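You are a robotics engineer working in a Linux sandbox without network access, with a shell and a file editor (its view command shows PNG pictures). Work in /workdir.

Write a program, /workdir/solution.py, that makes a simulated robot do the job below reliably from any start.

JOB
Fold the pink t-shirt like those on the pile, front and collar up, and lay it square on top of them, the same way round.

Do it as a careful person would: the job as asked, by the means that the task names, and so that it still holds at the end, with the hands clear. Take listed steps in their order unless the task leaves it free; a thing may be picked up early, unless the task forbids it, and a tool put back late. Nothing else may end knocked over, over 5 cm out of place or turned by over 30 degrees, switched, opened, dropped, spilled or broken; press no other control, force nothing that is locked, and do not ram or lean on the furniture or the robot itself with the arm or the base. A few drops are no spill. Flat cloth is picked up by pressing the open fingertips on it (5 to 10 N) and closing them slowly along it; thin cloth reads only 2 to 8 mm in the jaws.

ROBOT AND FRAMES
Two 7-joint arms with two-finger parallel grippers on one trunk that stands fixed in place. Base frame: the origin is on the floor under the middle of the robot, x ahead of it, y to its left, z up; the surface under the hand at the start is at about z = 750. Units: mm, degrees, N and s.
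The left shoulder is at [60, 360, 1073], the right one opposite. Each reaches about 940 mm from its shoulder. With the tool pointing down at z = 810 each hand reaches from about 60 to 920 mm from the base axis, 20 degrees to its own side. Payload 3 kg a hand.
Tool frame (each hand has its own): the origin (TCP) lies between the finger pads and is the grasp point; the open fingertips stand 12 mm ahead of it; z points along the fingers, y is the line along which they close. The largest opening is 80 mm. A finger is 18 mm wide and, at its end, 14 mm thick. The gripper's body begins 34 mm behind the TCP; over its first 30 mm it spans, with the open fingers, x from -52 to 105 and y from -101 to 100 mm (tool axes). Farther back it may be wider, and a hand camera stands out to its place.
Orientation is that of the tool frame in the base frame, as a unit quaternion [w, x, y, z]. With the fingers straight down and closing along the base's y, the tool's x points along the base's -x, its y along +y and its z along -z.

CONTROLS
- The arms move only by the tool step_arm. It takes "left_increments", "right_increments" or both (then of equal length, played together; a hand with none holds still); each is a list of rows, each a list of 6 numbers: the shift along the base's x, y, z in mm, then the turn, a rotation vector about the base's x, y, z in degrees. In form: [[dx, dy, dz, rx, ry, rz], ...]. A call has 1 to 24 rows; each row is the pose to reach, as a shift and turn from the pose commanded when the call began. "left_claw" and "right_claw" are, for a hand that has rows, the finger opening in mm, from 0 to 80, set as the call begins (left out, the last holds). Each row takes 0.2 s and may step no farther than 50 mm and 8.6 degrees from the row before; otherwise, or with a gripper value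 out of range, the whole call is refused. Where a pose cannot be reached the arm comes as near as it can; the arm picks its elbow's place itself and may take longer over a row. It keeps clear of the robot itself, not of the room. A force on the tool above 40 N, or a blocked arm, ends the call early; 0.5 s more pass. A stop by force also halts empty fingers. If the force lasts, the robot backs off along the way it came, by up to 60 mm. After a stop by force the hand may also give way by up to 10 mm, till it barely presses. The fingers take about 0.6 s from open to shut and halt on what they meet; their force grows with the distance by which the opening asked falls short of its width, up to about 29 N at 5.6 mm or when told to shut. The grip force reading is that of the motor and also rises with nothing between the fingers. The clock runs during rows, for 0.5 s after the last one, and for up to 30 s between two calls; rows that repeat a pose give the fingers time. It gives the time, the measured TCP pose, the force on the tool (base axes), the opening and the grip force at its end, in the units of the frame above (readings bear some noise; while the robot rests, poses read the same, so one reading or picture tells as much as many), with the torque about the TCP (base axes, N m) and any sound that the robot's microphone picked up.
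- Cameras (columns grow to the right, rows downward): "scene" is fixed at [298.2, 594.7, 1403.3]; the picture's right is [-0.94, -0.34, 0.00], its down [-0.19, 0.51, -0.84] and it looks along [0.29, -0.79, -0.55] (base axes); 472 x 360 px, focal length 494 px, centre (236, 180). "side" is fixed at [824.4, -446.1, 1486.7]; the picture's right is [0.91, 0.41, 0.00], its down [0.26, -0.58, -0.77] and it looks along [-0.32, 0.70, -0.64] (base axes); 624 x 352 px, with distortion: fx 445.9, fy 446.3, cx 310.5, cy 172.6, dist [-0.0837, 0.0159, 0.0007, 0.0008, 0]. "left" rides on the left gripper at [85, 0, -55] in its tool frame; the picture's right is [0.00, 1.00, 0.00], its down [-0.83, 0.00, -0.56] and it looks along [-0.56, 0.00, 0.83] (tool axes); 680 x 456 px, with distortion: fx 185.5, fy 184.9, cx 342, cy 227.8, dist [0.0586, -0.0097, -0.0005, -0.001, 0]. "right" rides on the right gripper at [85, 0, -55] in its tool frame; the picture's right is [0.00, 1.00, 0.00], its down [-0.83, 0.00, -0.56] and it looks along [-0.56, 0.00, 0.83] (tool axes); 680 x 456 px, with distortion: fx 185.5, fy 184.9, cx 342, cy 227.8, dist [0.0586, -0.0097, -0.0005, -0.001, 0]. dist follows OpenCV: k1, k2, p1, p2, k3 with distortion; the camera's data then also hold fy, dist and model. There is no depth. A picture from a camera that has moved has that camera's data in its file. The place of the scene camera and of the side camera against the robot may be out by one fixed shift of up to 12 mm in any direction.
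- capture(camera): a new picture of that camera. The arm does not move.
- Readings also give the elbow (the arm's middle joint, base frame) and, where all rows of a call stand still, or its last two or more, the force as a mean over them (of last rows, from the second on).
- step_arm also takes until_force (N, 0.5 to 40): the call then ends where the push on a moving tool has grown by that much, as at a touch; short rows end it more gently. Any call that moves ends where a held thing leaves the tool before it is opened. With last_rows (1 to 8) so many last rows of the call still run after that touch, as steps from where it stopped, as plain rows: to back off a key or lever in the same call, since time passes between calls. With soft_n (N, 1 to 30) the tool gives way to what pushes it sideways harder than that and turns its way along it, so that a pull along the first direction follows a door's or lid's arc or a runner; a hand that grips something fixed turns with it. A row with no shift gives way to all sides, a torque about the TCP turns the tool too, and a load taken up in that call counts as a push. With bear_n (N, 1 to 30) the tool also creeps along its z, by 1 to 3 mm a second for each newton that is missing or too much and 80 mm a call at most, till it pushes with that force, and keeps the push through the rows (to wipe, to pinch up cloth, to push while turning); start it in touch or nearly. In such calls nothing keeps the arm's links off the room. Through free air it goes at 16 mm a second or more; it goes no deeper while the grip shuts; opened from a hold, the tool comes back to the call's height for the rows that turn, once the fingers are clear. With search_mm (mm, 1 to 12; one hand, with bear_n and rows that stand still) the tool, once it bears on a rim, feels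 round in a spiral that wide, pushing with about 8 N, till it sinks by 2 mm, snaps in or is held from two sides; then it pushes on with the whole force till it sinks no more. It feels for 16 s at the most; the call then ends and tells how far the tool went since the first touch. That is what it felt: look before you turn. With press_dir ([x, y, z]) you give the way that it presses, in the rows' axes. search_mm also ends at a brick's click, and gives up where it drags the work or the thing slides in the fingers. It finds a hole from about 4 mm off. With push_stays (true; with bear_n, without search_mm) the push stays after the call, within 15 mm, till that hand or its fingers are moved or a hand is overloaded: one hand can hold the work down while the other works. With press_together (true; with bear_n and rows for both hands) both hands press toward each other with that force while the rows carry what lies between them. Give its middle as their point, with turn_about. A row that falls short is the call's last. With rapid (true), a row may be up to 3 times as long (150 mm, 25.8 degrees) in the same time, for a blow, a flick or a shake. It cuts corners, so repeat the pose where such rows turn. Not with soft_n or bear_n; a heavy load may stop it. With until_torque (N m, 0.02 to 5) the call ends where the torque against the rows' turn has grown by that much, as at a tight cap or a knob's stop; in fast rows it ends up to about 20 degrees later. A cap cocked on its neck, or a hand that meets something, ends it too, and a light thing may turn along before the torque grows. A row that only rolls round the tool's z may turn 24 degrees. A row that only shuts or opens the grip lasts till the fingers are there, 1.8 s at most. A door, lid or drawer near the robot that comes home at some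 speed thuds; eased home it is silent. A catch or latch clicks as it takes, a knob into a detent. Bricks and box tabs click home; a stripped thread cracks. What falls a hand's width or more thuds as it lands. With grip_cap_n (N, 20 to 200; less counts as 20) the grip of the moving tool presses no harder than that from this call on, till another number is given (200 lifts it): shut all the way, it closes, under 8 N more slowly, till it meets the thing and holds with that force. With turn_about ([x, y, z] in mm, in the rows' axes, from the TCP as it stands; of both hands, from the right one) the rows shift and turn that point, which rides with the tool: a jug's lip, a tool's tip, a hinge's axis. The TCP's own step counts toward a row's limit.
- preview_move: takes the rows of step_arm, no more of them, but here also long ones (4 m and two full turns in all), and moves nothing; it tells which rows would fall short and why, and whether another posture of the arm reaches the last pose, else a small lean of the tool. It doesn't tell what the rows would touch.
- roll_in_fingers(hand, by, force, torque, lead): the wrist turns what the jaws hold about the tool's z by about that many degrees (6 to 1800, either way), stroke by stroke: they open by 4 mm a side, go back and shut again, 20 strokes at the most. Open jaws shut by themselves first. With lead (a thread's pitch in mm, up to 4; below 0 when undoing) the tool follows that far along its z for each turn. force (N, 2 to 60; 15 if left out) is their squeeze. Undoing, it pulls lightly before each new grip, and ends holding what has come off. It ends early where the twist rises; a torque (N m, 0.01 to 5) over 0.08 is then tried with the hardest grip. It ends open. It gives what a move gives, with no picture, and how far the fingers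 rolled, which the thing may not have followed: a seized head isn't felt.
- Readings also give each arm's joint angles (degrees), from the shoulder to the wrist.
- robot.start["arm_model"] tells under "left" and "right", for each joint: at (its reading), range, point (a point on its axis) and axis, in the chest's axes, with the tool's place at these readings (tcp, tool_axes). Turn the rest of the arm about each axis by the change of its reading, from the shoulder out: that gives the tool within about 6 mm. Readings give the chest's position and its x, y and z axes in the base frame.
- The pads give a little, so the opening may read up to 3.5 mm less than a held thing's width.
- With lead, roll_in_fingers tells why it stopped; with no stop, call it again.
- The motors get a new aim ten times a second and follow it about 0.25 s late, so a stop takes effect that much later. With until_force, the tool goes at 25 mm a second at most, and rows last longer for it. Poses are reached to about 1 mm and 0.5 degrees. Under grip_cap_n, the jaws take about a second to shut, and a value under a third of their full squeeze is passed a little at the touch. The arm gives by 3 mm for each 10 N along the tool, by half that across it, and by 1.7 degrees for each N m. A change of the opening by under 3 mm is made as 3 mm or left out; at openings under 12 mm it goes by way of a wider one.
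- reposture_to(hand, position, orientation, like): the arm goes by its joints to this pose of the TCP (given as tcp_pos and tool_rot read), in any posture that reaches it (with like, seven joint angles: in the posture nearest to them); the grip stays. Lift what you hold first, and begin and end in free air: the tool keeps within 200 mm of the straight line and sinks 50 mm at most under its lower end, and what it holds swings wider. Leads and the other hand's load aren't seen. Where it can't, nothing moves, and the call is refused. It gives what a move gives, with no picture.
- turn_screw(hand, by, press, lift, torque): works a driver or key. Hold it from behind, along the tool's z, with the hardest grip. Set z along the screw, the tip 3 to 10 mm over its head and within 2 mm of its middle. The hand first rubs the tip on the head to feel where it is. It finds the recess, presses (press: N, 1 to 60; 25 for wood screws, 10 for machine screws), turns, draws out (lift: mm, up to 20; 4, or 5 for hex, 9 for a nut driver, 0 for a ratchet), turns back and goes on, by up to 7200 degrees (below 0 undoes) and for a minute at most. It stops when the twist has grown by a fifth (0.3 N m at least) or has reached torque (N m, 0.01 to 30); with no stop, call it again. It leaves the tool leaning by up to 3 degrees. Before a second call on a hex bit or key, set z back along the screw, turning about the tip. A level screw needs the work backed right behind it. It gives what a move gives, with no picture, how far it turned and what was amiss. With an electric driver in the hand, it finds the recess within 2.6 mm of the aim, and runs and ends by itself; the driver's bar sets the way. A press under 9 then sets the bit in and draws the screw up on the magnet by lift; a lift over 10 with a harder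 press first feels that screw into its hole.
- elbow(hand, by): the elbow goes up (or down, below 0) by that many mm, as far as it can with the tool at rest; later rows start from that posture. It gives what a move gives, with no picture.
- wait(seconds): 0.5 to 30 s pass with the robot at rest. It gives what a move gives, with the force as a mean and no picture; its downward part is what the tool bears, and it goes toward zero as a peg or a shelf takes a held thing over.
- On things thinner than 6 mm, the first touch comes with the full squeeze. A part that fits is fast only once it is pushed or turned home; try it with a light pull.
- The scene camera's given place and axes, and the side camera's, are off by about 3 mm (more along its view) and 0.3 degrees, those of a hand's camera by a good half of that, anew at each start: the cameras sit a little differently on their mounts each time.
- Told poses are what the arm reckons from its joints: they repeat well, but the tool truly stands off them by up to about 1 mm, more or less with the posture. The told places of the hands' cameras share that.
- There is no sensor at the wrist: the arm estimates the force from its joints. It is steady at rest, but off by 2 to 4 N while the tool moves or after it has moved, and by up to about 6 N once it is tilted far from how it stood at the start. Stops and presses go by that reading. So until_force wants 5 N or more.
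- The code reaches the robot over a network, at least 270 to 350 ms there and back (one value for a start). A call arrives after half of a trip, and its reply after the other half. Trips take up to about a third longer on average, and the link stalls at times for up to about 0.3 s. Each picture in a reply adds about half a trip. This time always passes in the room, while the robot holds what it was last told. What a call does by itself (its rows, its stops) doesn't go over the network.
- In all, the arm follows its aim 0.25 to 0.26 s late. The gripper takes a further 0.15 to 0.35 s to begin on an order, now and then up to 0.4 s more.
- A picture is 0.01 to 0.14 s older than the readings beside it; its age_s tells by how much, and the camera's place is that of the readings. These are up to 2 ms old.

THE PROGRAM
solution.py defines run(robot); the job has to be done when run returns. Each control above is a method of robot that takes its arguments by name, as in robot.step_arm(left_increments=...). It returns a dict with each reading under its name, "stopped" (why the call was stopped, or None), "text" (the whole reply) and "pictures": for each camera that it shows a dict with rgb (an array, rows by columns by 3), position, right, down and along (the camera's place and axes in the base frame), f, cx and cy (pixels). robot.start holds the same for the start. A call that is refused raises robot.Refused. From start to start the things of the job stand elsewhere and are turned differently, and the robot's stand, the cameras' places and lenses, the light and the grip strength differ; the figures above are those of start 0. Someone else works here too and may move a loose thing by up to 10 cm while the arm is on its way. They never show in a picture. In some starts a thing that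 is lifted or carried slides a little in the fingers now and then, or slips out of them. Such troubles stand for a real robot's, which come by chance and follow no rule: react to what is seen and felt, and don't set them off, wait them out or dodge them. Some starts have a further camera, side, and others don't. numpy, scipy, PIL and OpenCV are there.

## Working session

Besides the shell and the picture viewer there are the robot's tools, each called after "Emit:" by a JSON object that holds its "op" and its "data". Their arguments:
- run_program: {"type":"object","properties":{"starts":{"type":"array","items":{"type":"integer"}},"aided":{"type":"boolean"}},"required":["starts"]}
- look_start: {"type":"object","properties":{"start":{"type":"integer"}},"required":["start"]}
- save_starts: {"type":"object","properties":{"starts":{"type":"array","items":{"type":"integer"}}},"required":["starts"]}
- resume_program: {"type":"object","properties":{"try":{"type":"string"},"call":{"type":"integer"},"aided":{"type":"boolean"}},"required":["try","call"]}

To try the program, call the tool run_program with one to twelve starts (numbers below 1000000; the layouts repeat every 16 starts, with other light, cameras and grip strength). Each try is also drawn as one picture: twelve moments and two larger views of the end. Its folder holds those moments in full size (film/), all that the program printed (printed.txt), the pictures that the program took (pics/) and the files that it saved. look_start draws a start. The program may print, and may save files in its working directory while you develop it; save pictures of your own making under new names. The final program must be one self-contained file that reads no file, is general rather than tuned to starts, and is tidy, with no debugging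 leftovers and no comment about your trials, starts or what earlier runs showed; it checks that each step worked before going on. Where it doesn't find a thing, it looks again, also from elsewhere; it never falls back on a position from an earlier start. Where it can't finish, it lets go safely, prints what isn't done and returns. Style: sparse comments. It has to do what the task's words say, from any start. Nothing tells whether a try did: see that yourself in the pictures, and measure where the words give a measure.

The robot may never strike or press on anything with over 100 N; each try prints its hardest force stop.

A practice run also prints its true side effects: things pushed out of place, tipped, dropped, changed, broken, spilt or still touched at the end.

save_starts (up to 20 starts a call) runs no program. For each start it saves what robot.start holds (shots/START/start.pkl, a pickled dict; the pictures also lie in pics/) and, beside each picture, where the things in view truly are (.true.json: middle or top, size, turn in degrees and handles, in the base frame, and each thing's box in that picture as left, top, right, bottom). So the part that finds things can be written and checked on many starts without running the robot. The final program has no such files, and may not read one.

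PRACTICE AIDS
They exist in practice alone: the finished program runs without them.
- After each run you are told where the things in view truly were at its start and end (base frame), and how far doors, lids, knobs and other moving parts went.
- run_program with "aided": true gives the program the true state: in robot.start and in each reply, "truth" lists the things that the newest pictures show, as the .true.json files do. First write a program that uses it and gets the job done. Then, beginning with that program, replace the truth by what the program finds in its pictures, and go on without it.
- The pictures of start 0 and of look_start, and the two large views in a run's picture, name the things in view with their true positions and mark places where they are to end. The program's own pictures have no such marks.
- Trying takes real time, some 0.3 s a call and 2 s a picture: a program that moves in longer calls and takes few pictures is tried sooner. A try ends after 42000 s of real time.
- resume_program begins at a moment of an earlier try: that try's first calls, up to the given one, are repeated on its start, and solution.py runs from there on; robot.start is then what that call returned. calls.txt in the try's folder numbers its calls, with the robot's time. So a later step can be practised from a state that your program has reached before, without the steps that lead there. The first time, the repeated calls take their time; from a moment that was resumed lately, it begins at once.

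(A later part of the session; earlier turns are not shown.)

```bash
cd /workdir; cat src/core.py
```

```text
"""Spread a crumpled t-shirt, fold it and stack it on the pile of folded ones."""
import itertools

import cv2
import numpy as np
from scipy import ndimage, optimize, stats
from scipy.spatial.transform import Rotation

LEFT, RIGHT = HANDS = ("left", "right")
OTHER = {LEFT: RIGHT, RIGHT: LEFT}
SIDE = {LEFT: 1.0, RIGHT: -1.0}
SHOULDER = {LEFT: np.array([60.0, 360.0, 1073.0]), RIGHT: np.array([60.0, -360.0, 1073.0])}
TABLE_Z = 750.0
FINGERTIP = 12.0
NEAREST = 290.0
PINCH_REACH, LOW_REACH, HIGH_REACH = 835.0, 865.0, 900.0
UPPER_ARM, FOREARM, WRIST, GRIPPER = 326.6, 392.8, 88.0, 207.0
DOWN = np.diag([-1.0, 1.0, -1.0])
HAND_RADIUS, WALL_GAP = 95.0, 14.0
SOFTNESS = 14.0

CELL = 2.0
GRID_X = np.arange(100.0, 1250.0, CELL)
GRID_Y = np.arange(-1000.0, 850.0, CELL)


class Trouble(Exception):
    """The job cannot go on."""


class Mishap(Exception):
    """A step failed and can be made good."""


class Blocked(Mishap):
    """An arm could not go where it was sent."""


# ---------------------------------------------------------------- geometry

def unit(v):
    v = np.asarray(v, float)
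    return v / max(np.linalg.norm(v), 1e-9)


def heading(v):
    return np.degrees(np.arctan2(v[1], v[0]))


def direction(angle):
    return np.array([np.cos(np.radians(angle)), np.sin(np.radians(angle))])


def normal(v):
    return np.array([-v[1], v[0]])


def wrap(angle, period=360.0):
    return (angle + period / 2) % period - period / 2


def turned(points, angle):
    d = direction(angle)
    return np.asarray(points, float) @ np.array([d, normal(d)])


def at(xy, height):
    return np.array([xy[0], xy[1], TABLE_Z + height])


def rotation(vector):
    return Rotation.from_rotvec(vector).as_matrix()


def tool(yaw, tilt=0.0):
    """Fingers down, camera behind them as seen along yaw; tilt swings them ahead."""
    return Rotation.from_euler("ZY", [yaw, -tilt], degrees=True).as_matrix() @ DOWN


def bearing(hand, xy):
    return heading(np.asarray(xy)[:2] - SHOULDER[hand][:2])


def radius(hand, xy):
    return np.linalg.norm(np.asarray(xy)[..., :2] - SHOULDER[hand][:2], axis=-1)


def wrist(hand, pos, rot):
    flange = pos - GRIPPER * rot[:, 2]
    arm = flange - SHOULDER[hand]
    return flange - WRIST * unit(arm - (arm @ rot[:, 2]) * rot[:, 2])


def slack(hand, pos, rot):
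    """How far the wrist is from the limit of the stretched arm."""
    return UPPER_ARM + FOREARM - np.linalg.norm(wrist(hand, pos, rot) - SHOULDER[hand])


def bulk(hand, pos, rot):
    """The middles and radii of balls that fill the forearm and the gripper."""
    x, y, z = rot.T
    joint, flange, palm = wrist(hand, pos, rot), pos - GRIPPER * z, pos - 65.0 * z
    span, ahead = np.linalg.norm(joint - SHOULDER[hand]), unit(joint - SHOULDER[hand])
    along = (UPPER_ARM ** 2 - FOREARM ** 2 + span ** 2) / (2 * span)
    upward = unit([0, 0, 1] - ahead[2] * ahead)
    elbow = SHOULDER[hand] + along * ahead + np.sqrt(max(UPPER_ARM ** 2 - along ** 2, 0)) * upward
    rods = [(elbow, joint, 62), (joint, flange, 62), (flange - 55 * z, pos - 110 * z, 54),
            (palm - 68 * y, palm + 68 * y, 34), (palm, palm + 85 * x, 26), (palm, pos, 22)]
    return np.vstack([np.linspace(a, b, 8) for a, b, _ in rods]), np.repeat([size for _, _, size in rods], 8)


def clearance(poses):
    (left, left_size), (right, right_size) = (bulk(hand, *poses[hand]) for hand in HANDS)
    return (np.linalg.norm(left[:, None] - right, axis=2) - left_size[:, None] - right_size).min()


def air_pose(hand, xy, height, yaw, tilt=0.0):
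    """Fingertips at the given height; leans outward as the reach demands, and rises if the lean needs room."""
    axis = np.append(-normal(direction(bearing(hand, xy))), 0.0)
    for lean in np.arange(0.0, min(75.0, 38.0 + 0.5 * height), 2.0):
        rot = rotation(axis * np.radians(lean)) @ tool(yaw, tilt)
        pos = at(xy, max(height, 2.0 * (lean - 19.0))) - FINGERTIP * rot[:, 2]
        if slack(hand, pos, rot) > 12:
            break
    return pos, rot


def press_pose(hand, xy, height, yaw, tilt=0.0):
    """Level fingertips at the given height; strays from the tilt and the yaw as the reach demands."""
    def deviation(option):
        return option[0] + (1.5 if tilt else 0.1) * abs(option[1] - tilt)

    for swerve, slant in sorted(itertools.product(range(0, 91, 10), range(-32, 21, 4)), key=deviation):
        rot = tool(yaw + np.clip(wrap(bearing(hand, xy) - yaw, 180.0), -swerve, swerve), slant)
        pos = at(xy, height + 7.0 * abs(np.sin(np.radians(slant)))) - FINGERTIP * rot[:, 2]
        if slack(hand, pos, rot) > 7:
            return pos, rot
    return air_pose(hand, xy, height, yaw)


def leaning_pose(hand, xy, height, way):
    """Level fingertips that lead along the way, with the camera on top."""
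    middle = bearing(hand, xy) - SIDE[hand] * 45.0
    rot = tool(middle + np.clip(wrap(way + 180.0 - middle), -155, 155), -44.0)
    return at(xy, height + 5.0) - FINGERTIP * rot[:, 2], rot


def raised(pose, rise):
    return pose[0] + [0.0, 0.0, rise], pose[1]


def twist(hand, xy, yaw):
    """How far the last joint stands from the middle of its range."""
    return abs(yaw - bearing(hand, xy) + SIDE[hand] * 45.0)


def unwound(hand, pos, rot):
    """The yaw of a pose, counted so that it stays within the last joint's range."""
    middle = bearing(hand, pos) - SIDE[hand] * 45.0
    return middle + wrap(heading(rot[:, 1]) - 90.0 - middle)


def easy_yaw(hand, xy, ridge, swing=0.0, goal=None, facing=None):
    """A yaw that pinches up a ridge of this heading and leaves room for a swing on the way to the goal."""
    def strain(yaw):
        worst = max(twist(hand, xy, yaw), twist(hand, xy if goal is None else goal, yaw + swing))
        liked, weight = (bearing(hand, xy) / 2, 25) if facing is None else (heading(facing - xy), 90)
        return worst + 5 * max(worst - 140, 0) - weight * np.cos(np.radians(yaw + swing / 2 - liked))

    return min(wrap(ridge, 180.0) + np.array([-180.0, 0.0, 180.0]), key=strain)


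# ---------------------------------------------------------------- pictures

def project(pic, points):
    d = points - pic["position"]
    depth = d @ pic["along"]
    ahead = depth > 1.0
    depth = np.where(ahead, depth, 1.0)
    x, y = d @ pic["right"] / depth, d @ pic["down"] / depth
    r2 = x * x + y * y
    if "dist" in pic:
        k1, k2, p1, p2, k3 = pic["dist"]
        gain = 1 + r2 * (k1 + r2 * (k2 + r2 * k3))
        x, y = (x * gain + 2 * p1 * x * y + p2 * (r2 + 2 * x * x),
                y * gain + p1 * (r2 + 2 * y * y) + 2 * p2 * x * y)
    ahead &= r2 < 5.5
    u = np.where(ahead, pic["cx"] + pic["f"] * x, -99.0)
    v = np.where(ahead, pic["cy"] + pic.get("fy", pic["f"]) * y, -99.0)
    return u.astype(np.float32), v.astype(np.float32)


def relief(pics, zone, heights):
    """The height at each point of a grid: that at which the grain of two pictures agrees best."""
    greys = [np.log(pic["rgb"].sum(axis=2, dtype=np.float32) + 12.0) for pic in pics]
    scores = []
    for height in heights:
        points = np.dstack([zone, np.full(zone.shape[:2], TABLE_Z + height)])
        agreement = 1.0
        for pic, grey in zip(pics, greys):
            flat = cv2.remap(grey, *project(pic, points), cv2.INTER_LINEAR)
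            grain = cv2.GaussianBlur(flat, (0, 0), 1.0) - cv2.GaussianBlur(flat, (0, 0), 4.0)
            agreement = agreement * grain / np.sqrt(cv2.GaussianBlur(grain * grain, (0, 0), 4.0) + 1e-5)
        scores.append(cv2.GaussianBlur(agreement, (0, 0), 6.0))
    return heights[np.argmax(scores, axis=0)]


def cells(xy):
    return (np.asarray(xy, float) - [GRID_X[0], GRID_Y[0]]) / CELL


def places(mask):
    return np.argwhere(mask) * CELL + [GRID_X[0], GRID_Y[0]]


def sample(grid, xy, outside=0.0):
    index = np.moveaxis(cells(xy), -1, 0)
    return ndimage.map_coordinates(grid, index.reshape(2, -1), order=1, cval=outside,
                                   output=float).reshape(index.shape[1:])


def drawn(polygon):
    mask = np.zeros((len(GRID_X), len(GRID_Y)), np.uint8)
    cv2.fillPoly(mask, [np.round(cells(polygon)[:, ::-1] * 16).astype(np.int32)], 1, shift=4)
    return mask > 0


def disc(radius):
    size = 2 * int(round(radius / CELL)) + 1
    return cv2.getStructuringElement(cv2.MORPH_ELLIPSE, (size, size))


def opened(mask, radius):
    return cv2.morphologyEx(mask.astype(np.uint8), cv2.MORPH_OPEN, disc(radius)) > 0


def closed(mask, radius):
    return cv2.morphologyEx(mask.astype(np.uint8), cv2.MORPH_CLOSE, disc(radius)) > 0


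def grown(mask, radius):
    return cv2.dilate(mask.astype(np.uint8), disc(radius)) > 0


def depth_inside(mask):
    """Signed distance to the mask's outline in mm, positive inside."""
    inner = cv2.distanceTransform(mask.astype(np.uint8), cv2.DIST_L2, 5)
    outer = cv2.distanceTransform((~mask).astype(np.uint8), cv2.DIST_L2, 5)
    return np.where(mask, inner - 0.5, 0.5 - outer) * CELL


def biggest(mask, within=None):
    count, labels = cv2.connectedComponents(mask.astype(np.uint8))
    sizes = np.bincount(labels[mask if within is None else mask & within], minlength=count)
    if count < 2 or sizes[1:].max() == 0:
        return np.zeros_like(mask)
    return labels == 1 + np.argmax(sizes[1:])


def outline(mask):
    contours, _ = cv2.findContours(mask.astype(np.uint8), cv2.RETR_EXTERNAL, cv2.CHAIN_APPROX_NONE)
    if not contours:
        raise Mishap("nothing is in view")
    return max(contours, key=len)[:, 0, ::-1] * CELL + [GRID_X[0], GRID_Y[0]]


def area(mask):
    return mask.sum() * CELL ** 2


class View:
    """A picture of a hand camera, laid onto a level plane and sorted by colour."""

    def __init__(self, pic, height=4.0):
        self.pic = pic
        step = 4
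        x, y = np.meshgrid(GRID_X[0] + CELL * (np.arange(0, len(GRID_X) + step, step) + (step - 1) / 2),
                           GRID_Y[0] + CELL * (np.arange(0, len(GRID_Y) + step, step) + (step - 1) / 2),
                           indexing="ij")
        coarse = project(pic, np.dstack([x, y, np.full(x.shape, TABLE_Z + height)]))
        u, v = (cv2.resize(m, None, fx=step, fy=step)[:len(GRID_X), :len(GRID_Y)] for m in coarse)
        rows, columns = pic["rgb"].shape[:2]
        solid = cv2.erode((coarse[0] > -90).astype(np.uint8), np.ones((3, 3), np.uint8))
        solid = cv2.resize(solid, None, fx=step, fy=step, interpolation=cv2.INTER_NEAREST)
        self.seen = ((u > 1) & (u < columns - 2) & (v > 1) & (v < 0.8 * rows)
                     & (solid[:len(GRID_X), :len(GRID_Y)] > 0))
        smooth = cv2.GaussianBlur(pic["rgb"].astype(np.float32), (0, 0), 0.6)
        self.rgb = cv2.remap(smooth, u, v, cv2.INTER_LINEAR)
        log = np.log(self.rgb + 4.0)
        red, blue = log[..., 0] - log[..., 1], log[..., 2] - log[..., 1]
        woody = self.seen & (red > 0.16) & (red < 0.42) & (blue < -0.24)
        if woody.sum() > 2000:
            red, blue = red + 0.25 - np.median(red[woody]), blue - 0.36 - np.median(blue[woody])
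        self.red, self.blue, self.light = red, blue, log.mean(axis=2)
        self.wood = self.seen & (red > 0.15) & (red < 0.5) & (blue < -0.17)
        self.pink = self.seen & (red > 0.24) & (blue >= -0.17) & (self.rgb[..., 0] > 25)
        self.printed = self.seen & (red > 0.85)
        self.teal = self.seen & (red < -0.11) & (np.abs(blue) < 0.2) & (self.rgb[..., 1] > 35)


# ---------------------------------------------------------------- arms

class Arms:
    def __init__(self, robot):
        self.robot = robot
        self.table = None
        self.last = robot.start
        self.pose = {hand: self.measured(hand) for hand in HANDS}
        self.jaws = {hand: self.gap(hand) for hand in HANDS}

    def measured(self, hand):
        w, x, y, z = self.last[hand + "_tool_rot"]
        return np.array(self.last[hand + "_tcp_pos"], float), Rotation.from_quat([x, y, z, w]).as_matrix()

    @property
    def time(self):
        return self.last["t"]

    def pos(self, hand):
        return self.pose[hand][0].copy()

    def yaw(self, hand):
        return unwound(hand, *self.pose[hand])

    def gap(self, hand):
        return self.last[hand + "_finger_gap"]

    def force(self, hand):
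        return np.array(self.last[hand + "_force"], float)

    def shifted(self, hand, shift):
        return self.pose[hand][0] + shift, self.pose[hand][1]

    def off_wall(self, hand, pos, rot):
        if self.table is None:
            return pos, rot
        middles, sizes = bulk(hand, pos, rot)
        excess = max(WALL_GAP - (self.table.to_wall(middles[:, :2]) - sizes).min(), 0.0)
        return pos - excess * np.append(self.table.back, 0.0), rot

    def rows(self, legs, stride):
        """A leg is {hand: pose}, with an own stride in mm if paired with one, or a number of rows to wait."""
        now, rows = dict(self.pose), []
        for leg in legs:
            if isinstance(leg, int):
                rows += [now] * leg
                continue
            leg, step = leg if isinstance(leg, tuple) else (leg, stride)
            goal = {**now, **leg}
            shift = {h: goal[h][0] - now[h][0] for h in HANDS}
            spin = {h: np.radians([0, 0, unwound(h, *now[h]) - unwound(h, *goal[h])]) for h in HANDS}
            tip = {h: Rotation.from_matrix(goal[h][1] @ (now[h][1] @ rotation(spin[h])).T).as_rotvec() for h in HANDS}
            swing = np.radians(8.2 if stride <= 50 else 20.0)
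            count = int(np.ceil(max(max(np.linalg.norm(now[h][1] @ spin[h] + tip[h]) / swing,
                                        np.linalg.norm(shift[h]) / step, 1) for h in HANDS)))
            for share in np.arange(1, count + 1) / count:
                rows.append({h: (now[h][0] + share * shift[h],
                                 rotation(share * tip[h]) @ now[h][1] @ rotation(share * spin[h])) for h in HANDS})
            now = goal
        return [{h: self.off_wall(h, *row[h]) for h in HANDS} for row in rows]

    def increments(self, rows, hands):
        call = {}
        for hand in hands:
            pos, rot = self.pose[hand]
            call[hand + "_increments"] = [
                [*map(float, row[hand][0] - pos),
                 *map(float, Rotation.from_matrix(row[hand][1] @ rot.T).as_rotvec(degrees=True))]
                for row in rows]
        return call

    def move(self, legs, jaws=None, stride=47.0, **options):
        """Play the legs; returns why the move ended early, or None."""
        rows, jaws = self.rows(legs, stride), jaws or {}
        if min(map(clearance, rows)) < min(0.0, clearance(self.pose) - 5.0):
            return "the arms would meet"
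        self.jaws.update(jaws)
        hands = set(jaws)
        for leg in legs:
            if not isinstance(leg, int):
                hands |= set(leg[0] if isinstance(leg, tuple) else leg)
        if stride > 50:
            options["rapid"] = True
        for first in range(0, len(rows), 24):
            part = rows[first:first + 24]
            claws = {hand + "_claw": float(jaws[hand]) for hand in jaws if first == 0}
            self.last = self.robot.step_arm(**self.increments(part, hands), **claws, **options)
            astray = False
            for hand in hands:
                measured = self.measured(hand)
                off = np.linalg.norm(measured[0] - part[-1][hand][0]) > 14
                free = off or self.last["stopped"] or "bear_n" in options
                self.pose[hand] = measured if free else part[-1][hand]
                astray |= bool(off)
            if self.last["stopped"] or (astray and "bear_n" not in options):
                return self.last["stopped"] or "an arm fell short"
        return None

    def untwist(self, hand):
        """Bring an elbow that has swung far out of the arm's plane back up."""
        if abs(self.last[hand + "_joint angles"][2]) < 80:
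            return
        pos, rot = self.pose[hand]
        x, y, z, w = Rotation.from_matrix(rot).as_quat()
        like = [-bearing(hand, pos), 10.0, 0.0, 100.0, 0.0, 60.0, self.yaw(hand) - bearing(hand, pos)]
        try:
            self.last = self.robot.reposture_to(hand=hand, position=pos.tolist(), orientation=[w, x, y, z],
                                                like=[float(angle) for angle in like])
            self.pose[hand] = self.measured(hand)
        except self.robot.Refused:
            pass

    def picture(self, camera):
        return self.robot.capture(camera=camera)["pictures"][camera]


# ---------------------------------------------------------------- table

class Table:
    """Where the table's top is, how much of it is free, and where the wall behind it stands."""

    def __init__(self, views):
        wood = np.any([v.wood for v in views], axis=0)
        pink = np.any([v.pink for v in views], axis=0)
        top = biggest(opened(closed(wood, 4), 14))
        if area(top) < 1e5:
            raise Trouble("the table is not in view")
        hull = cv2.convexHull(outline(top).astype(np.float32))[:, 0]
        middle, size, angle = cv2.minAreaRect(hull)
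        across = direction(angle + 90.0 * (size[0] > size[1]))
        self.top, self.back = drawn(hull), np.sign(across @ middle) * across
        self.wall = self.back @ middle + min(size) / 2
        shirt = biggest(opened(pink & ~wood & self.top, 10))
        bare = closed(top | (grown(shirt, 30) & self.top), 10)
        self.free = biggest(opened(bare, 90), shirt if shirt.any() else None)
        self.free = grown(self.free, 45) & bare
        self.room = depth_inside(self.free)

    def best_place(self, margins, angles):
        """The spot and angle with the best soft minimum of margins(place), where place maps a point there."""
        spots = np.stack(np.meshgrid(np.arange(250.0, 950.0, 10.0), np.arange(-600.0, 650.0, 10.0)), -1).reshape(-1, 2)
        spots = spots[sample(self.room, spots, -999) > 0]
        best = (-np.inf, None, None)
        for angle in angles:
            listed = np.clip(margins(lambda *xy: spots + turned(xy, angle)), -900, 900)
            score = -SOFTNESS * np.log(np.exp(-listed / SOFTNESS).sum(axis=0))
            i = np.argmax(score)
            if score[i] > best[0]:
                best = (score[i], spots[i], angle)
        return best

    def space(self, xy, needed=0.0):
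        return sample(self.room, xy, -999) - needed

    def to_wall(self, xy):
        return self.wall - xy @ self.back

    def reach(self, hand, xy, limit):
        r = radius(hand, xy)
        return np.min([limit - r, r - NEAREST, self.to_wall(xy) - HAND_RADIUS], axis=0)

    def path_reach(self, hand, start, goal):
        return np.minimum(self.reach(hand, start, PINCH_REACH), self.reach(hand, goal, LOW_REACH))

    def pair_reach(self, left, right, limit):
        """How well both hands can be at these places at once: their reach, and how far they are from crossing."""
        rays = [(left + right) / 2 - SHOULDER[hand][:2] for hand in HANDS]
        ahead = sum(ray / np.linalg.norm(ray, axis=-1, keepdims=True).clip(min=1) for ray in rays)
        ahead, apart = ahead / np.linalg.norm(ahead, axis=-1, keepdims=True).clip(min=0.1), left - right
        abreast = ahead[..., 0] * apart[..., 1] - ahead[..., 1] * apart[..., 0]
        return np.min([self.reach(LEFT, left, limit), self.reach(RIGHT, right, limit), 0.8 * (abreast - 55.0)], axis=0)

    def shared_reach(self, first, second, limits):
        """The margin of the better way to share two paths between the hands."""
        return np.maximum(*[np.min([self.pair_reach(*stop) for stop in zip(left, right, limits)], axis=0)
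                            for left, right in ((first, second), (second, first))])

    def roomy_place(self, xy):
        """The nearest place where a heap of cloth can lie."""
        points = places(self.room > min(130.0, 0.6 * self.room.max()))
        return points[np.argmin(np.linalg.norm(points - xy, axis=1))]
```

```bash
cd /workdir; cat src/shirt.py
```

```text
# ---------------------------------------------------------------- shirt

# Half the outline of a spread t-shirt: x runs from the hem to the collar, y to the side.
HEM, ARMPIT, CUFF, SLEEVE, SHOULDER_SEAM, COLLAR, NAPE = np.array(
    [(-205, 157), (53, 157), (21, 208), (95, 245), (162, 152), (200, 54), (189, 25)], float)
HALF_OUTLINE = np.array([HEM, ARMPIT, CUFF, SLEEVE, SHOULDER_SEAM, COLLAR, NAPE])
BEND = 8.0
PRINT_AREA = 4500.0


def mirrored(point, side):
    return np.asarray(point, float) * [1.0, side]


def along_polygon(polygon, count):
    ring = np.vstack([polygon, polygon[:1]])
    way = np.append(0.0, np.cumsum(np.linalg.norm(np.diff(ring, axis=0), axis=1)))
    stops = np.linspace(0.0, way[-1], count, endpoint=False)
    return np.column_stack([np.interp(stops, way, ring[:, 0]), np.interp(stops, way, ring[:, 1])])


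class Shirt:
    """The outline of a t-shirt that lies open, or with one crease, matched to what is seen."""

    ANCHOR = np.array([GRID_X.mean(), GRID_Y.mean()])
    POLYGON = np.vstack([HALF_OUTLINE, mirrored(HALF_OUTLINE[::-1], -1)])
    DEPTH = depth_inside(drawn(POLYGON + ANCHOR))
    RIM = along_polygon(POLYGON, 90)
    BODY = places(DEPTH > 0)[::37] - ANCHOR
    NO_CREASE = (0.0, 400.0)
    PLAY = np.array([np.inf, np.inf, np.inf, 0.14, 0.14, np.inf, np.inf])

    def __init__(self, mask):
        self.mask, self.edge, self.depth = mask, outline(mask), depth_inside(mask)
        self.samples = along_polygon(self.edge, 110)
        fits = [self.refine(start) for start in self.search()]
        self.error, values = min(fits, key=lambda fit: fit[0] + 0.8 * (fit[1][6] < 400))
        self.centre, self.angle, self.scale, self.crease = values[:2], values[2], values[3:5], values[5:]

    @classmethod
    def inside(cls, points, crease):
        n = direction(crease[0])
        gap = crease[1] - points @ n
        layers = [sample(cls.DEPTH, p + cls.ANCHOR, -200) for p in (points, points + (2 * gap + BEND)[..., None] * n)]
        return np.minimum(np.maximum(*layers), gap)

    @staticmethod
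    def creased(points, crease):
        n = direction(crease[0])
        over = np.clip(points @ n - crease[1], 0.0, None)
        return points - (over + np.clip(over - BEND, 0.0, None))[..., None] * n

    def search(self):
        middle, size, samples = places(self.mask).mean(axis=0), area(self.mask), self.samples[::2]
        angles = np.arange(0.0, 360.0, 10.0)
        turns = np.array([turned(samples - middle, -angle) for angle in angles])
        found = []
        for crease in [self.NO_CREASE] + [(a, d) for a in range(0, 360, 15) for d in range(5, 200, 27)]:
            points = self.creased(self.BODY, crease)
            single = (points == self.BODY).all(axis=1) | (sample(self.DEPTH, points + self.ANCHOR) < 0)
            if crease != self.NO_CREASE and abs(single.sum() * 37 * CELL ** 2 / size - 1) > 0.2:
                continue
            centre = points[single].mean(axis=0)
            errors = np.abs(self.inside(turns + centre, crease)).clip(max=40).mean(axis=1)
            angle = angles[np.argmin(errors)]
            found.append((errors.min(), np.array([*(middle - turned(centre, angle)), angle, 1.0, 1.0, *crease])))
        return [found[0][1]] + [start for _, start in sorted(found[1:], key=lambda f: f[0])[:7]]

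    def refine(self, start):
        free = 5 if start[6] >= 400 else 7

        def misfit(values):
            v = np.append(values, start[free:])
            seen = self.inside(turned(self.samples - v[:2], -v[2]) / v[3:5], v[5:])
            rim = sample(self.depth, v[:2] + turned(self.creased(self.RIM, v[5:]) * v[3:5], v[2]), -200)
            return np.concatenate([seen, rim.clip(max=0), np.repeat(v[3:5] - 1, 12) * 90])

        fit = optimize.least_squares(misfit, start[:free], loss="soft_l1", f_scale=4.0, max_nfev=25, ftol=1e-3,
                                     x_scale=[5, 5, 1.5, 0.02, 0.02, 2, 5][:free],
                                     bounds=(1 - self.PLAY[:free], 1 + self.PLAY[:free]))
        return np.abs(fit.fun[:-24]).clip(max=40).sum() / len(self.samples), np.append(fit.x, start[free:])

    def beyond(self, points):
        return points @ direction(self.crease[0]) - self.crease[1]

    def place(self, points):
        return self.centre + turned(self.creased(np.asarray(points, float), self.crease) * self.scale, self.angle)

    def corner(self, point):
        """Where this corner of the shirt is, if it stands out of the outline by itself."""
        guess = self.place(point)
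        tip = tip_near(self.mask, guess, guess - self.edge.mean(axis=0))
        twin = point - 2 * self.beyond(point) * direction(self.crease[0])
        covered = sample(self.DEPTH, twin + self.ANCHOR, -200) > 4 and abs(self.beyond(point)) > 25
        others = [mirrored(p, side) for p in (HEM, SLEEVE) for side in (1, -1)]
        crowded = np.sort(np.linalg.norm(self.place(others) - guess, axis=1))[1] < 66
        angle = corner_angle(self.mask, tip)
        blunt = angle > (150 if self.error < 7.5 else 125)
        astray = np.linalg.norm(tip - guess) > (55 if angle < 85 and self.error < 6 else 40)
        return None if self.error > 9.5 or covered or crowded or blunt or astray else tip


def tip_near(mask, guess, outward):
    edge = outline(mask)
    gaps = np.linalg.norm(edge - guess, axis=1)
    near = edge[gaps < gaps.min() + 28]
    scores = near @ unit(outward)
    return near[scores > scores.max() - 1.5].mean(axis=0)


def corner_angle(mask, tip):
    return 360.0 * np.mean(sample(mask, tip + 45.0 * direction(np.arange(0.0, 360.0, 4.0)).T))


def sharp_corners(mask):
    """The pointed places of an outline with their angles, the sharpest first."""
    ring = along_polygon(outline(mask), 300)
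    angles, found = np.array([corner_angle(mask, p) for p in ring]), []
    for i in np.argsort(angles):
        if angles[i] < 118 and all(np.linalg.norm(ring[i] - tip) > 45 for tip, _ in found):
            found.append((ring[i], angles[i]))
    return found


class Piece:
    """Cloth on the table, measured along and across its own heading."""

    def see(self, mask):
        self.mask, self.points = mask, turned(places(mask) - self.centre, -self.angle)

    def place(self, *xy):
        return self.centre + turned(xy, self.angle)

    def extent(self, axis, sign, middle, span):
        band = self.points[np.abs(self.points[:, 1 - axis] - middle) < span]
        if len(band) < 10:
            raise Mishap("the shirt is not where it was laid")
        return sign * np.percentile(sign * band[:, axis], 99.6)

    def end(self, sign, across=0.0, span=10.0):
        return self.extent(0, sign, across, span)

    def side(self, sign, along, span=14.0):
        return self.extent(1, sign, along, span)


class Trunk(Piece):
    """The body of a shirt that lies open, whatever its sleeves do."""

    def __init__(self, shirt):
        def on_sleeve(points):
            return (np.abs(points[:, 1]) > 148) & (points[:, 0] > 10)

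        def misfit(v):
            local = turned(shirt.samples - v[:2], -v[2]) / v[3:]
            seen = sample(Shirt.DEPTH, local + Shirt.ANCHOR, -200)
            rim = sample(shirt.depth, v[:2] + turned(Shirt.RIM[~on_sleeve(Shirt.RIM)] * v[3:], v[2]), -200)
            seen = np.where(on_sleeve(local), seen.clip(max=0), seen)
            return np.concatenate([seen, rim.clip(max=0), (v[3:] - 1) * 100])

        middle = places(shirt.mask).mean(axis=0)
        fit = min((optimize.least_squares(misfit, [*middle, angle, 1, 1], loss="soft_l1", f_scale=4.0, max_nfev=25,
                                          ftol=1e-3, x_scale=[5, 5, 1.5, 0.02, 0.02])
                   for angle in shirt.angle + np.arange(0, 360, 90)), key=lambda fit: fit.cost)
        self.centre, self.angle, self.scale = fit.x[:2], fit.x[2], fit.x[3:]
        self.error = np.abs(fit.fun[:-2]).sum() / len(shirt.samples)
        self.see(shirt.mask)

    def hem_corner(self, side):
        zone = self.points[self.points[:, 0] < -110]
        scores = zone @ [-0.45, side]
        return self.place(*zone[scores > scores.max() - 2.5].mean(axis=0))

    def sleeve_end(self, side):
        band = self.points[np.abs(self.points[:, 0] - 85) < 55]
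        outer = band[side * band[:, 1] > side * self.side(side, 85, 55) - 10]
        return np.array([outer[:, 0].mean(), side * (side * outer[:, 1]).max()])


class Slab(Piece):
    """A folded, roughly oblong piece whose length runs near the given heading."""

    def __init__(self, mask, angle):
        core = biggest(opened(mask, 24))
        if not core.any():
            raise Mishap("the folded shirt is not in view")
        middle, _, turn = cv2.minAreaRect(outline(core).astype(np.float32))
        self.angle = angle + wrap(turn - angle, 90.0)
        self.centre = np.array(middle)
        for _ in range(2):
            self.see(core)
            low, high = self.end(-1, span=60), self.end(1, span=60)
            stations = np.arange(low + 25, high - 35, 6.0)
            if len(stations) < 5:
                raise Mishap("the folded shirt is too short")
            left, right = (np.array([self.side(side, x, 4) for x in stations]) for side in (1, -1))
            slope, offset = stats.theilslopes((left + right) / 2, stations, method="joint")[:2]
            self.centre = self.place((low + high) / 2, offset + slope * (low + high) / 2)
            self.angle += np.degrees(np.arctan(slope))
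        self.see(mask)
        low, high = self.end(-1, span=60), self.end(1, span=60)
        self.centre = self.place((low + high) / 2, 0)
        self.length, self.width = high - low + CELL, np.median(left - right) + CELL
        self.see(mask)
        self.overhang = (np.abs(self.points) - [self.length / 2, self.width / 2]).max()
        self.fill = area(mask) / (self.length * self.width)
        self.size = np.array([self.length, self.width])

    def corners(self):
        return self.centre + turned(self.size / 2 * [(1, 1), (1, -1), (-1, -1), (-1, 1)], self.angle)

    def grid(self, along, across):
        return self.centre + turned(np.stack(np.meshgrid(along, across, indexing="ij"), -1), self.angle)

    def furrows(self, view):
        """How dark the valleys in the middle of the top are, leaving out the print and the collar."""
        shade = cv2.GaussianBlur(np.log(view.rgb[..., 0] + 4.0), (0, 0), 1.0)
        zone = self.grid(np.linspace(20, self.length - 60, 80) - self.length / 2, np.linspace(-55, 55, 56))
        zone = zone[sample(grown(closed(view.printed, 8), 6), zone) < 0.1]
        return np.percentile(sample(cv2.morphologyEx(shade, cv2.MORPH_BLACKHAT, disc(20)), zone), 97)

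    def print_hidden(self, view):
        """The share of the print on the chest that is lost in pleats."""
        shown = ndimage.binary_fill_holes(biggest(closed(view.printed & self.mask, 10)))
        return 1 - area(shown) / PRINT_AREA

    def collar_offset(self, view):
        """How far to the side of the middle the arc of the collar lies."""
        shade = cv2.GaussianBlur(np.log(view.rgb[..., 0] + 4.0), (0, 0), 0.6)
        seams = cv2.morphologyEx(shade, cv2.MORPH_BLACKHAT, disc(6)).clip(max=0.2)
        depth, middle, bend, across = np.meshgrid(np.arange(38.0, 92.0, 1.5), np.arange(-54.0, 55.0, 2.0),
                                                  np.arange(0.007, 0.022, 0.002), np.linspace(-42, 42, 29))
        arcs = np.stack([self.length / 2 - depth + bend * across ** 2, middle + across], -1)
        return middle[..., 0].flat[np.argmax(sample(seams, self.centre + turned(arcs, self.angle)).mean(axis=-1))]

    def crest(self, pics):
        """How high the thick part, from the crease to the chest, rises above the table."""
        along, across = self.size / 2 - 10
        zone = self.grid(np.arange(-along, 25.0, 1.5), np.arange(-across, across, 1.5))
        heights = relief(pics, zone, np.arange(20.0, 140.0, 3.0))
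        matched = heights[(sample(depth_inside(self.mask), zone) > 12) & (heights < 116)]
        return np.percentile(matched, 98) if len(matched) else np.inf


class Pile(Slab):
    """The topmost folded shirt: its middle, size and the heading of its collar."""

    HEIGHT, RIM_HEIGHT = 40.0, 32.0
    ROUNDING = 10.0

    @classmethod
    def seen_in(cls, view):
        mask = biggest(opened(closed(view.teal, 4), 10))
        if 2.5e4 < area(mask) < 6e4 and not (grown(mask, 8) & ~view.seen).any():
            return cls(view, mask)
        return None

    def __init__(self, view, mask):
        _, size, angle = cv2.minAreaRect(outline(mask).astype(np.float32))
        super().__init__(mask, angle + 90.0 * (size[1] > size[0]))
        angle = self.angle
        detail = np.abs(view.light - cv2.GaussianBlur(view.light, (0, 0), 5))
        zone = np.stack(np.meshgrid(np.linspace(-75, -25, 25) + self.length / 2, np.linspace(-55, 55, 45)), -1)
        self.angle = max((angle, angle + 180.0), key=lambda a: sample(detail, self.centre + turned(zone, a)).mean())
        self.size = self.size + self.ROUNDING
        self.centre = self.place(5.0, 0.0)
```

```bash
cd /workdir; sed -n 1,340p src/job.py
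```

```text
# ---------------------------------------------------------------- job

# A grip: distance from the side edge, distance from the end edge, opening of the jaws.
HEM_HOLD = (13.0, 20.0, 38.0)
HEM_FOLD = (18.0, 14.0, 34.0)
SLEEVE_FOLD = (22.0, 0.0, 38.0)
END_FOLD = (20.0, 21.0, 42.0)
SWEEP, DRAW, STROKE, UNCURL = 55.0, 70.0, 32.0, 90.0
SLEEVE_SHIFT, SLEEVE_BOW, SLEEVE_ARCH = 15.0, 15.0, 0.25
SLEEVE_TAKEUP, HEM_TAKEUP, HALF_TAKEUP = 9.0, 11.0, 18.0
COLLAR_TO_CUFFS = 140.0
SIDE_SPAN, SLEEVE_SPAN = (235.0, 362.0), (372.0, 478.0)
LAY_REACH = 830.0
FUSSY_UNTIL, REFOLD_UNTIL, SPREAD_UNTIL = 340.0, 520.0, 800.0


class Grip:
    def __init__(self, xy, ridge, opening, tilt=0.0):
        self.xy, self.ridge, self.opening, self.tilt = np.asarray(xy, float), ridge, opening, tilt


def tip_grip(mask, tip):
    points = places(mask)
    near = points[np.linalg.norm(points - tip, axis=1) < 45]
    inward = unit((near if len(near) > 10 else points).mean(axis=0) - tip)
    return Grip(tip + 17.0 * inward, heading(inward), 42.0)


def in_turn(goal, now, far_first):
    """Legs to the goal; of two hands one behind the other, each goes while the other is out of its way."""
    if len(goal) == 2:
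        apart = now[LEFT][0] - now[RIGHT][0]
        if abs(apart[0]) > apart[1]:
            return [{h: goal[h]} for h in sorted(HANDS, key=lambda h: now[h][0][0], reverse=far_first)]
    return [goal]


class Job:
    def __init__(self, robot):
        self.arms = Arms(robot)
        self.views = [View(robot.start["pictures"][hand]) for hand in HANDS]
        self.table = self.pile = self.home = None
        self.spot = np.array([550.0, 0.0])
        self.tries = 0
        self.lays, self.tips = [], []
        self.tangled = False

    def move(self, *args, **options):
        why = self.arms.move(*args, **options)
        if why:
            raise Mishap(why) if "held thing" in why else Blocked(why)

    def holds(self, hand):
        return self.arms.jaws[hand] == 0 and 0.7 < self.arms.gap(hand) < 28

    def holders(self):
        return [hand for hand in HANDS if self.holds(hand)]

    def check_hold(self, hands):
        if not all(self.holds(hand) for hand in hands):
            raise Mishap("the cloth slipped out")

    # ---- looking

    def cloth(self, views):
        pink = np.any([v.pink for v in views], axis=0) & ~np.any([v.wood for v in views], axis=0)
        return biggest(closed(opened(pink, 3), 4), grown(self.table.top, 20))

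    def look_pose(self, hand, xy, height=400.0):
        out = np.asarray(xy, float) - SHOULDER[hand][:2]
        out = unit(out) * np.clip(np.linalg.norm(out), 430, 740)
        return air_pose(hand, SHOULDER[hand][:2] + out, height, 0.0, -12.0)

    def aside(self, hand, xy):
        return {hand: self.look_pose(hand, xy + [-40, SIDE[hand] * 380])}

    def look(self, centre, before=(), jaws=None):
        self.spot = np.asarray(centre, float)
        goal = {h: self.look_pose(h, self.spot + [15, SIDE[h] * 180]) for h in HANDS}
        self.move([*before, *in_turn(goal, self.arms.pose, True)], jaws, 130)
        for hand in HANDS:
            self.arms.untwist(hand)
        self.views = [View(self.arms.picture(hand)) for hand in HANDS]
        return self.cloth(self.views)

    def let_go(self, centre, hands=HANDS, opening=46, sweep=None):
        """Open the fingers, stroke the pinched edge flat on the way to the sweep's poses, rise and look."""
        ends = sweep or {h: self.arms.pose[h] for h in hands}
        rise = {h: raised(pose, 70) for h, pose in ends.items()}
        return self.look(centre, [1, *[(sweep, 20)] * bool(sweep), (rise, 35)], dict.fromkeys(hands, opening))

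    def survey(self):
        views = list(self.views)
        self.table = Table(views)
        mask = self.cloth(views)
        self.look(places(mask if area(mask) > 5000 else self.table.free).mean(axis=0))
        self.table = self.arms.table = Table(views + self.views)
        return self.cloth(self.views)

    def front_up(self, mask):
        prints = np.any([v.printed for v in self.views], axis=0)
        return area(opened(closed(prints & mask, 6), 6)) > 1300

    def find_shirt(self):
        middle = places(self.table.free).mean(axis=0)
        for centre in (middle, (middle + self.pile.centre) / 2, middle + [0, 200]):
            mask = self.look(centre)
            if area(mask) > 8000:
                return mask
        raise Trouble("the pink t-shirt is not in view")

    def view_from_above(self, xy, height, hand=None):
        hand = hand or min(HANDS, key=lambda h: radius(h, xy))
        crowded = np.linalg.norm(self.arms.pos(OTHER[hand])[:2] - xy) < 300 and not self.holds(OTHER[hand])
        self.move([*[self.aside(OTHER[hand], xy)] * bool(crowded),
                   {hand: self.look_pose(hand, xy + [50, 0], 330)}], stride=130)
        return View(self.arms.picture(hand), height)

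    def teal_spot(self, views):
        teal = biggest(opened(np.any([v.teal for v in views], axis=0) & grown(self.table.top, 60), 10))
        return places(teal).mean(axis=0) if area(teal) > 4000 else None

    def find_pile(self, near=None, hand=None):
        for shift in ((0, -400), (150, -600), (200, -250), (0, 300)):
            view = self.view_from_above(self.spot + shift if near is None else near, Pile.RIM_HEIGHT, hand)
            pile, near = Pile.seen_in(view), self.teal_spot([view])
            if pile:
                self.pile = pile
                return
        raise Trouble("the pile is not in view")

    # ---- pinching

    def press(self, grips, yaws, top, others=None):
        def leg(height):
            return {h: press_pose(h, g.xy, height, yaws[h], g.tilt) for h, g in grips.items()}

        down = leg(top - 2.5)
        above = [{h: raised(pose, rise) for h, pose in down.items()} for rise in (100, 30, 10)]
        why = self.arms.move([*in_turn({**above[0], **(others or {})}, {**down, **(others or {})}, False),
                              (above[1], 72), (above[2], 21), (down, 7)], {h: g.opening for h, g in grips.items()}, 130)
        if why and any(np.linalg.norm(self.arms.pos(h) - down[h][0]) > 12 for h in grips):
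            raise Blocked(why)
        for step in (2.0, 2.5, 3.0, 3.5, 4.0, 4.0, 4.0):
            push = {h: self.arms.force(h)[2] for h in grips}
            rise = {h: -step if f < 3.0 else (f - 8) / 7 if f > 14 else 0.0 for h, f in push.items()}
            if not any(rise.values()):
                break
            self.arms.move([{h: self.arms.shifted(h, [0, 0, rise[h]]) for h in grips}])

    def pinch(self, grips, yaws=None, top=3.0, others=None, inward=None):
        yaws = yaws or {h: easy_yaw(h, g.xy, g.ridge) for h, g in grips.items()}
        for _ in range(2):
            self.press(grips, yaws, top, others)
            if self.arms.move([1], dict.fromkeys(grips, 0)):
                self.move([1], dict.fromkeys(grips, 0))
            grips = {h: Grip(g.xy + (0 if inward is None else 7 * inward), g.ridge, min(g.opening + 8, 80.0), g.tilt)
                     for h, g in grips.items() if not self.holds(h)}
            if not grips:
                return
        raise Mishap("the fingers closed on nothing")

    # ---- spreading

    def pick_up(self, mask):
        """Pinch the shirt anywhere, on the table if it can be had there, else on the pile."""
        over_pile = depth_inside(self.pile.mask)
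        depth = np.min([depth_inside(mask), self.table.room + 15, -over_pile - 30], axis=0)
        top, opening = (15.0, 42.0) if area(mask) < 5.5e4 else (7.0, 50.0)
        if depth.max() < 20 and (mask & (over_pile > 20)).any():
            depth, top, opening = np.minimum(depth_inside(mask), over_pile - 10), Pile.HEIGHT + 14, 32.0
        if depth.max() < 5:
            raise Trouble("the pink t-shirt lies where it cannot be picked up")
        points = places(depth > min(35.0, 0.7 * depth.max()))
        nearest = sorted(HANDS, key=lambda h: radius(h, points.mean(axis=0)))
        able = [h for h in nearest if self.table.reach(h, points, 790).max() > 0] or nearest[:1]
        hand = able[self.tries % len(able)]
        favoured = direction(SIDE[hand] * 90 + 70 * self.tries)
        scores = points @ favoured + 4 * self.table.reach(hand, points, 790).clip(max=0)
        self.tries += 1
        grip = Grip(points[np.argmax(scores)], 0.0, opening)
        self.pinch({hand: grip}, top=top, others=self.aside(OTHER[hand], grip.xy))
        if top > Pile.HEIGHT:
            self.move([({hand: self.arms.shifted(hand, [0, 0, 100])}, 30),
                       {hand: air_pose(hand, grip.xy, 450, self.arms.yaw(hand))}])
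        return hand

    def pick_up_corner(self, mask):
        """Pinch a shirt that lies flat at a corner, where its front and back come up together."""
        options = [(hand, tip) for tip, _ in sharp_corners(mask)[:3] for hand in HANDS
                   if self.table.space(tip) > 0 and self.table.reach(hand, tip, PINCH_REACH) > 0]
        if self.tangled or area(mask) < 4.2e4 or not options:
            return self.pick_up(mask)
        hand, tip = options[self.tries % len(options)]
        self.tries += 1
        self.pinch({hand: tip_grip(mask, tip)}, others=self.aside(OTHER[hand], tip))
        return hand

    def put_down(self, hand, xy):
        yaw = easy_yaw(hand, xy, 0.0)
        self.move([{**self.aside(OTHER[hand], xy), hand: air_pose(hand, xy + [60, 0], 420, yaw)},
                   ({hand: air_pose(hand, xy - [60, 0], 50, yaw)}, 50)], stride=80)
        return self.let_go(xy, [hand])

    def take_lowest_point(self, holder):
        """Hang the shirt from one hand, trail it out and pinch its end with the other, if it is long enough."""
        taker, arms, space, reach = OTHER[holder], self.arms, self.table.space, self.table.reach
        from_pile = -depth_inside(self.pile.mask)
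        _, spot, angle = self.table.best_place(lambda place: [
            reach(holder, place(0, 0), 880), reach(holder, place(600, 0), LOW_REACH),
            self.table.pair_reach(*[place(330, 0), place(600, 0)][::-1 if holder == LEFT else 1], PINCH_REACH),
            reach(taker, place(100, 0), 800), radius(taker, place(100, 0)) - 350, radius(holder, place(600, 0)) - 350,
            space(place(0, 0), 60), space(place(150, 0), 100), space(place(340, 0), 80), space(place(600, 0), -25),
            sample(from_pile, place(470, 0)) - 90, sample(from_pile, place(600, 0)) - 50],
            SIDE[holder] * 90 + np.arange(-45, 46, 15))
        way, end = direction(angle), spot + 600 * direction(angle)
        yaw = easy_yaw(holder, end, angle, facing=spot)
        rise = {h: arms.shifted(h, [0, 0, 110 if h == holder else 60]) for h in HANDS if arms.pos(h)[2] < TABLE_Z + 250}
        trail = [({holder: air_pose(holder, spot + ahead * way, height, yaw)}, 62)
                 for ahead, height in ((60, 495), (300, 395))]
        self.move([int(self.holds(taker)), (rise, 60),
                   {holder: air_pose(holder, spot, 560, yaw), **self.aside(taker, spot)}, 3, *trail,
                   ({holder: air_pose(holder, end, 130, yaw),
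                     taker: self.look_pose(taker, spot + 170 * way + [30, 0], 290)}, 75)], {taker: 60}, 120)
        self.check_hold([holder])
        self.spot = spot + 300 * way
        mask = self.cloth([View(arms.picture(taker))])
        points = places(mask & (self.table.room > 0))
        if len(points) < 500:
            return False
        along = points @ way
        ends = [(tip @ way + 0.7 * pointed, tip) for tip, pointed in sharp_corners(mask) if space(tip) > 0]
        ends.append((along.min() + 100, points[along < along.min() + 2].mean(axis=0)))
        grip = tip_grip(mask, min(ends, key=lambda option: option[0])[1])
        if np.linalg.norm(grip.xy - end) < 150 or radius(taker, grip.xy) > LOW_REACH:
            return False
        if np.linalg.norm(grip.xy - end) < 270:
            grip.ridge, grip.tilt = angle + np.clip(wrap(grip.ridge - angle), -25, 25), 12.0
        self.pinch({taker: grip}, {taker: easy_yaw(taker, grip.xy, grip.ridge, facing=end)}, inward=way)
        return True

    def open_out(self, holder, regrips):
        self.lays, self.tangled = [], False
        for _ in range(regrips):
            if not self.take_lowest_point(holder):
                return self.put_down(holder, self.spot)
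            holder = OTHER[holder]
        return self.stretch_and_lay()

    def stretch_and_lay(self, widest=552.0):
        """Pull the shirt taut between the hands and draw it out on the table."""
        arms, space, pair_reach = self.arms, self.table.space, self.table.pair_reach

        def site(span, depth):
            return self.table.best_place(lambda place: [
                pair_reach(place(0, span / 2), place(0, -span / 2), LOW_REACH),
                pair_reach(place(-depth - 50, span / 2), place(-depth - 50, -span / 2), 930) - 40,
                pair_reach(place(-290, 160), place(-290, -160), PINCH_REACH),
                *[space(place(x, side * y), 12) for x, y in ((0, 250), (-depth, 170)) for side in (1, -1)]],
                range(-50, 51, 10))[1:]

        def abreast(ahead, span, height):
            return {h: air_pose(h, spot + turned((ahead, SIDE[h] * span / 2), angle), height, angle - SIDE[h] * 80)
                    for h in HANDS}

        spot, angle = site(500, 300)
        span = np.clip(np.linalg.norm(arms.pos(LEFT) - arms.pos(RIGHT)) - 20, 225, 420)
        rise = {h: arms.shifted(h, [0, 0, 60]) for h in HANDS}
        self.move([(rise, 60), abreast(-350, span, 390)], stride=85)
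        self.check_hold(HANDS)
        arms.move([(abreast(-350, widest, 390), 6)], until_force=5.5)
        self.check_hold(HANDS)
        span, legs = np.linalg.norm(arms.pos(LEFT) - arms.pos(RIGHT)) - 14, []
        if span < 390:
            span = max(span - 28, 230)
            spot, angle = site(span, 400)
            legs = [abreast(-450, span, 450), 2, abreast(-440, span, 415)]
        self.move([*legs, abreast(-20, span, 50), abreast(0, span - 14, 16)], stride=58)
        if len(self.holders()) == 1:
            raise Mishap("the cloth slipped out")
        self.tips = [arms.pos(h)[:2] for h in HANDS]
        return self.let_go(spot + turned((-150 - 40 * bool(legs), 0), angle))

    def folding_margins(self, place):
        table = self.table
        margins = [table.space(place(*mirrored(point, side)), needed) for side in (1, -1)
                   for point, needed in ((HEM, 5), (CUFF, 0), (SLEEVE, 0), (SHOULDER_SEAM, -10), (COLLAR, -20))]
        for side in (1, -1):
            for path in ([place(85, side * 222), place(75, -side * 55)],
                         [place(-195, side * 140), place(-195, side * 40)]):
                margins.append(np.maximum(*[table.path_reach(hand, *path) for hand in HANDS]))
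        half_fold = [[place(-195, y), place(180, y)] for y in (80, -80)]
        return margins + [table.shared_reach(*half_fold, (PINCH_REACH - 10, LOW_REACH))]

    def lay_by_hem(self, corners, middle, flip):
        """Lift the shirt by its hem and draw it out on the table, turning it over once or twice."""
        arms, table, (from_side, from_end, opening) = self.arms, self.table, HEM_HOLD
        across = unit(corners[LEFT] - corners[RIGHT])
        inward = np.sign(normal(across) @ (middle - corners[LEFT])) * normal(across)
        grips = {h: Grip(corners[h] - SIDE[h] * from_side * across + from_end * inward, heading(across), opening)
                 for h in HANDS}
        side = np.sign(normal(inward) @ across) * (-1 if flip else 1)
        half = np.linalg.norm(grips[LEFT].xy - grips[RIGHT].xy) / 2 + 2
        _, centre, angle = table.best_place(lambda place: self.folding_margins(place) + [
            table.pair_reach(place(-170, side * half), place(-170, -side * half), LOW_REACH),
            table.pair_reach(place(235, side * half), place(235, -side * half), HIGH_REACH) + 15],
            np.arange(-80, 81, 5) + (0 if side > 0 else 180))
        swing = wrap(angle + side * 90 - heading(across))
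        yaws = {h: easy_yaw(h, g.xy, g.ridge, swing, centre, grips[OTHER[h]].xy) for h, g in grips.items()}
        self.pinch(grips, yaws, inward=inward)

        def abreast(ahead, height):
            return {h: air_pose(h, centre + turned((-ahead, SIDE[h] * side * half), angle), height, yaws[h] + swing)
                    for h in HANDS}

        def fits(ahead):
            return all(slack(h, *pose) > 5 and table.to_wall(pose[0][:2]) > HAND_RADIUS - 5
                       for h, pose in abreast(ahead, 410).items())

        def farthest(choices):
            return next(filter(fits, choices), choices[-1])

        start, legs = farthest(range(-275, -150, 10)), [({h: arms.shifted(h, [*(30 * inward), 70]) for h in HANDS}, 45)]
        if not flip:
            back = farthest(range(150, 20, -10))
            legs += [abreast(back, 410), 3, (abreast(back - 10, 375), 52), (abreast(back - 290, 130), 52)]
        self.move([*legs, abreast(start, 410), 3], stride=70)
        self.check_hold(HANDS)
        self.move([abreast(start + 10, 375), abreast(128, 26), (abreast(168, 10), 25)], stride=52)
        self.lays, self.tips = self.lays + ["hem"], []
        return self.let_go(centre, opening=26, sweep=abreast(168 + SWEEP, 8))

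    def share(self, points):
        """Two points by the hand that takes each, if both are known and within reach."""
        if any(point is None for point in points):
            return None
        table = self.table
        left, right = max((points, points[::-1]), key=lambda pair: table.pair_reach(*pair, LOW_REACH))
```

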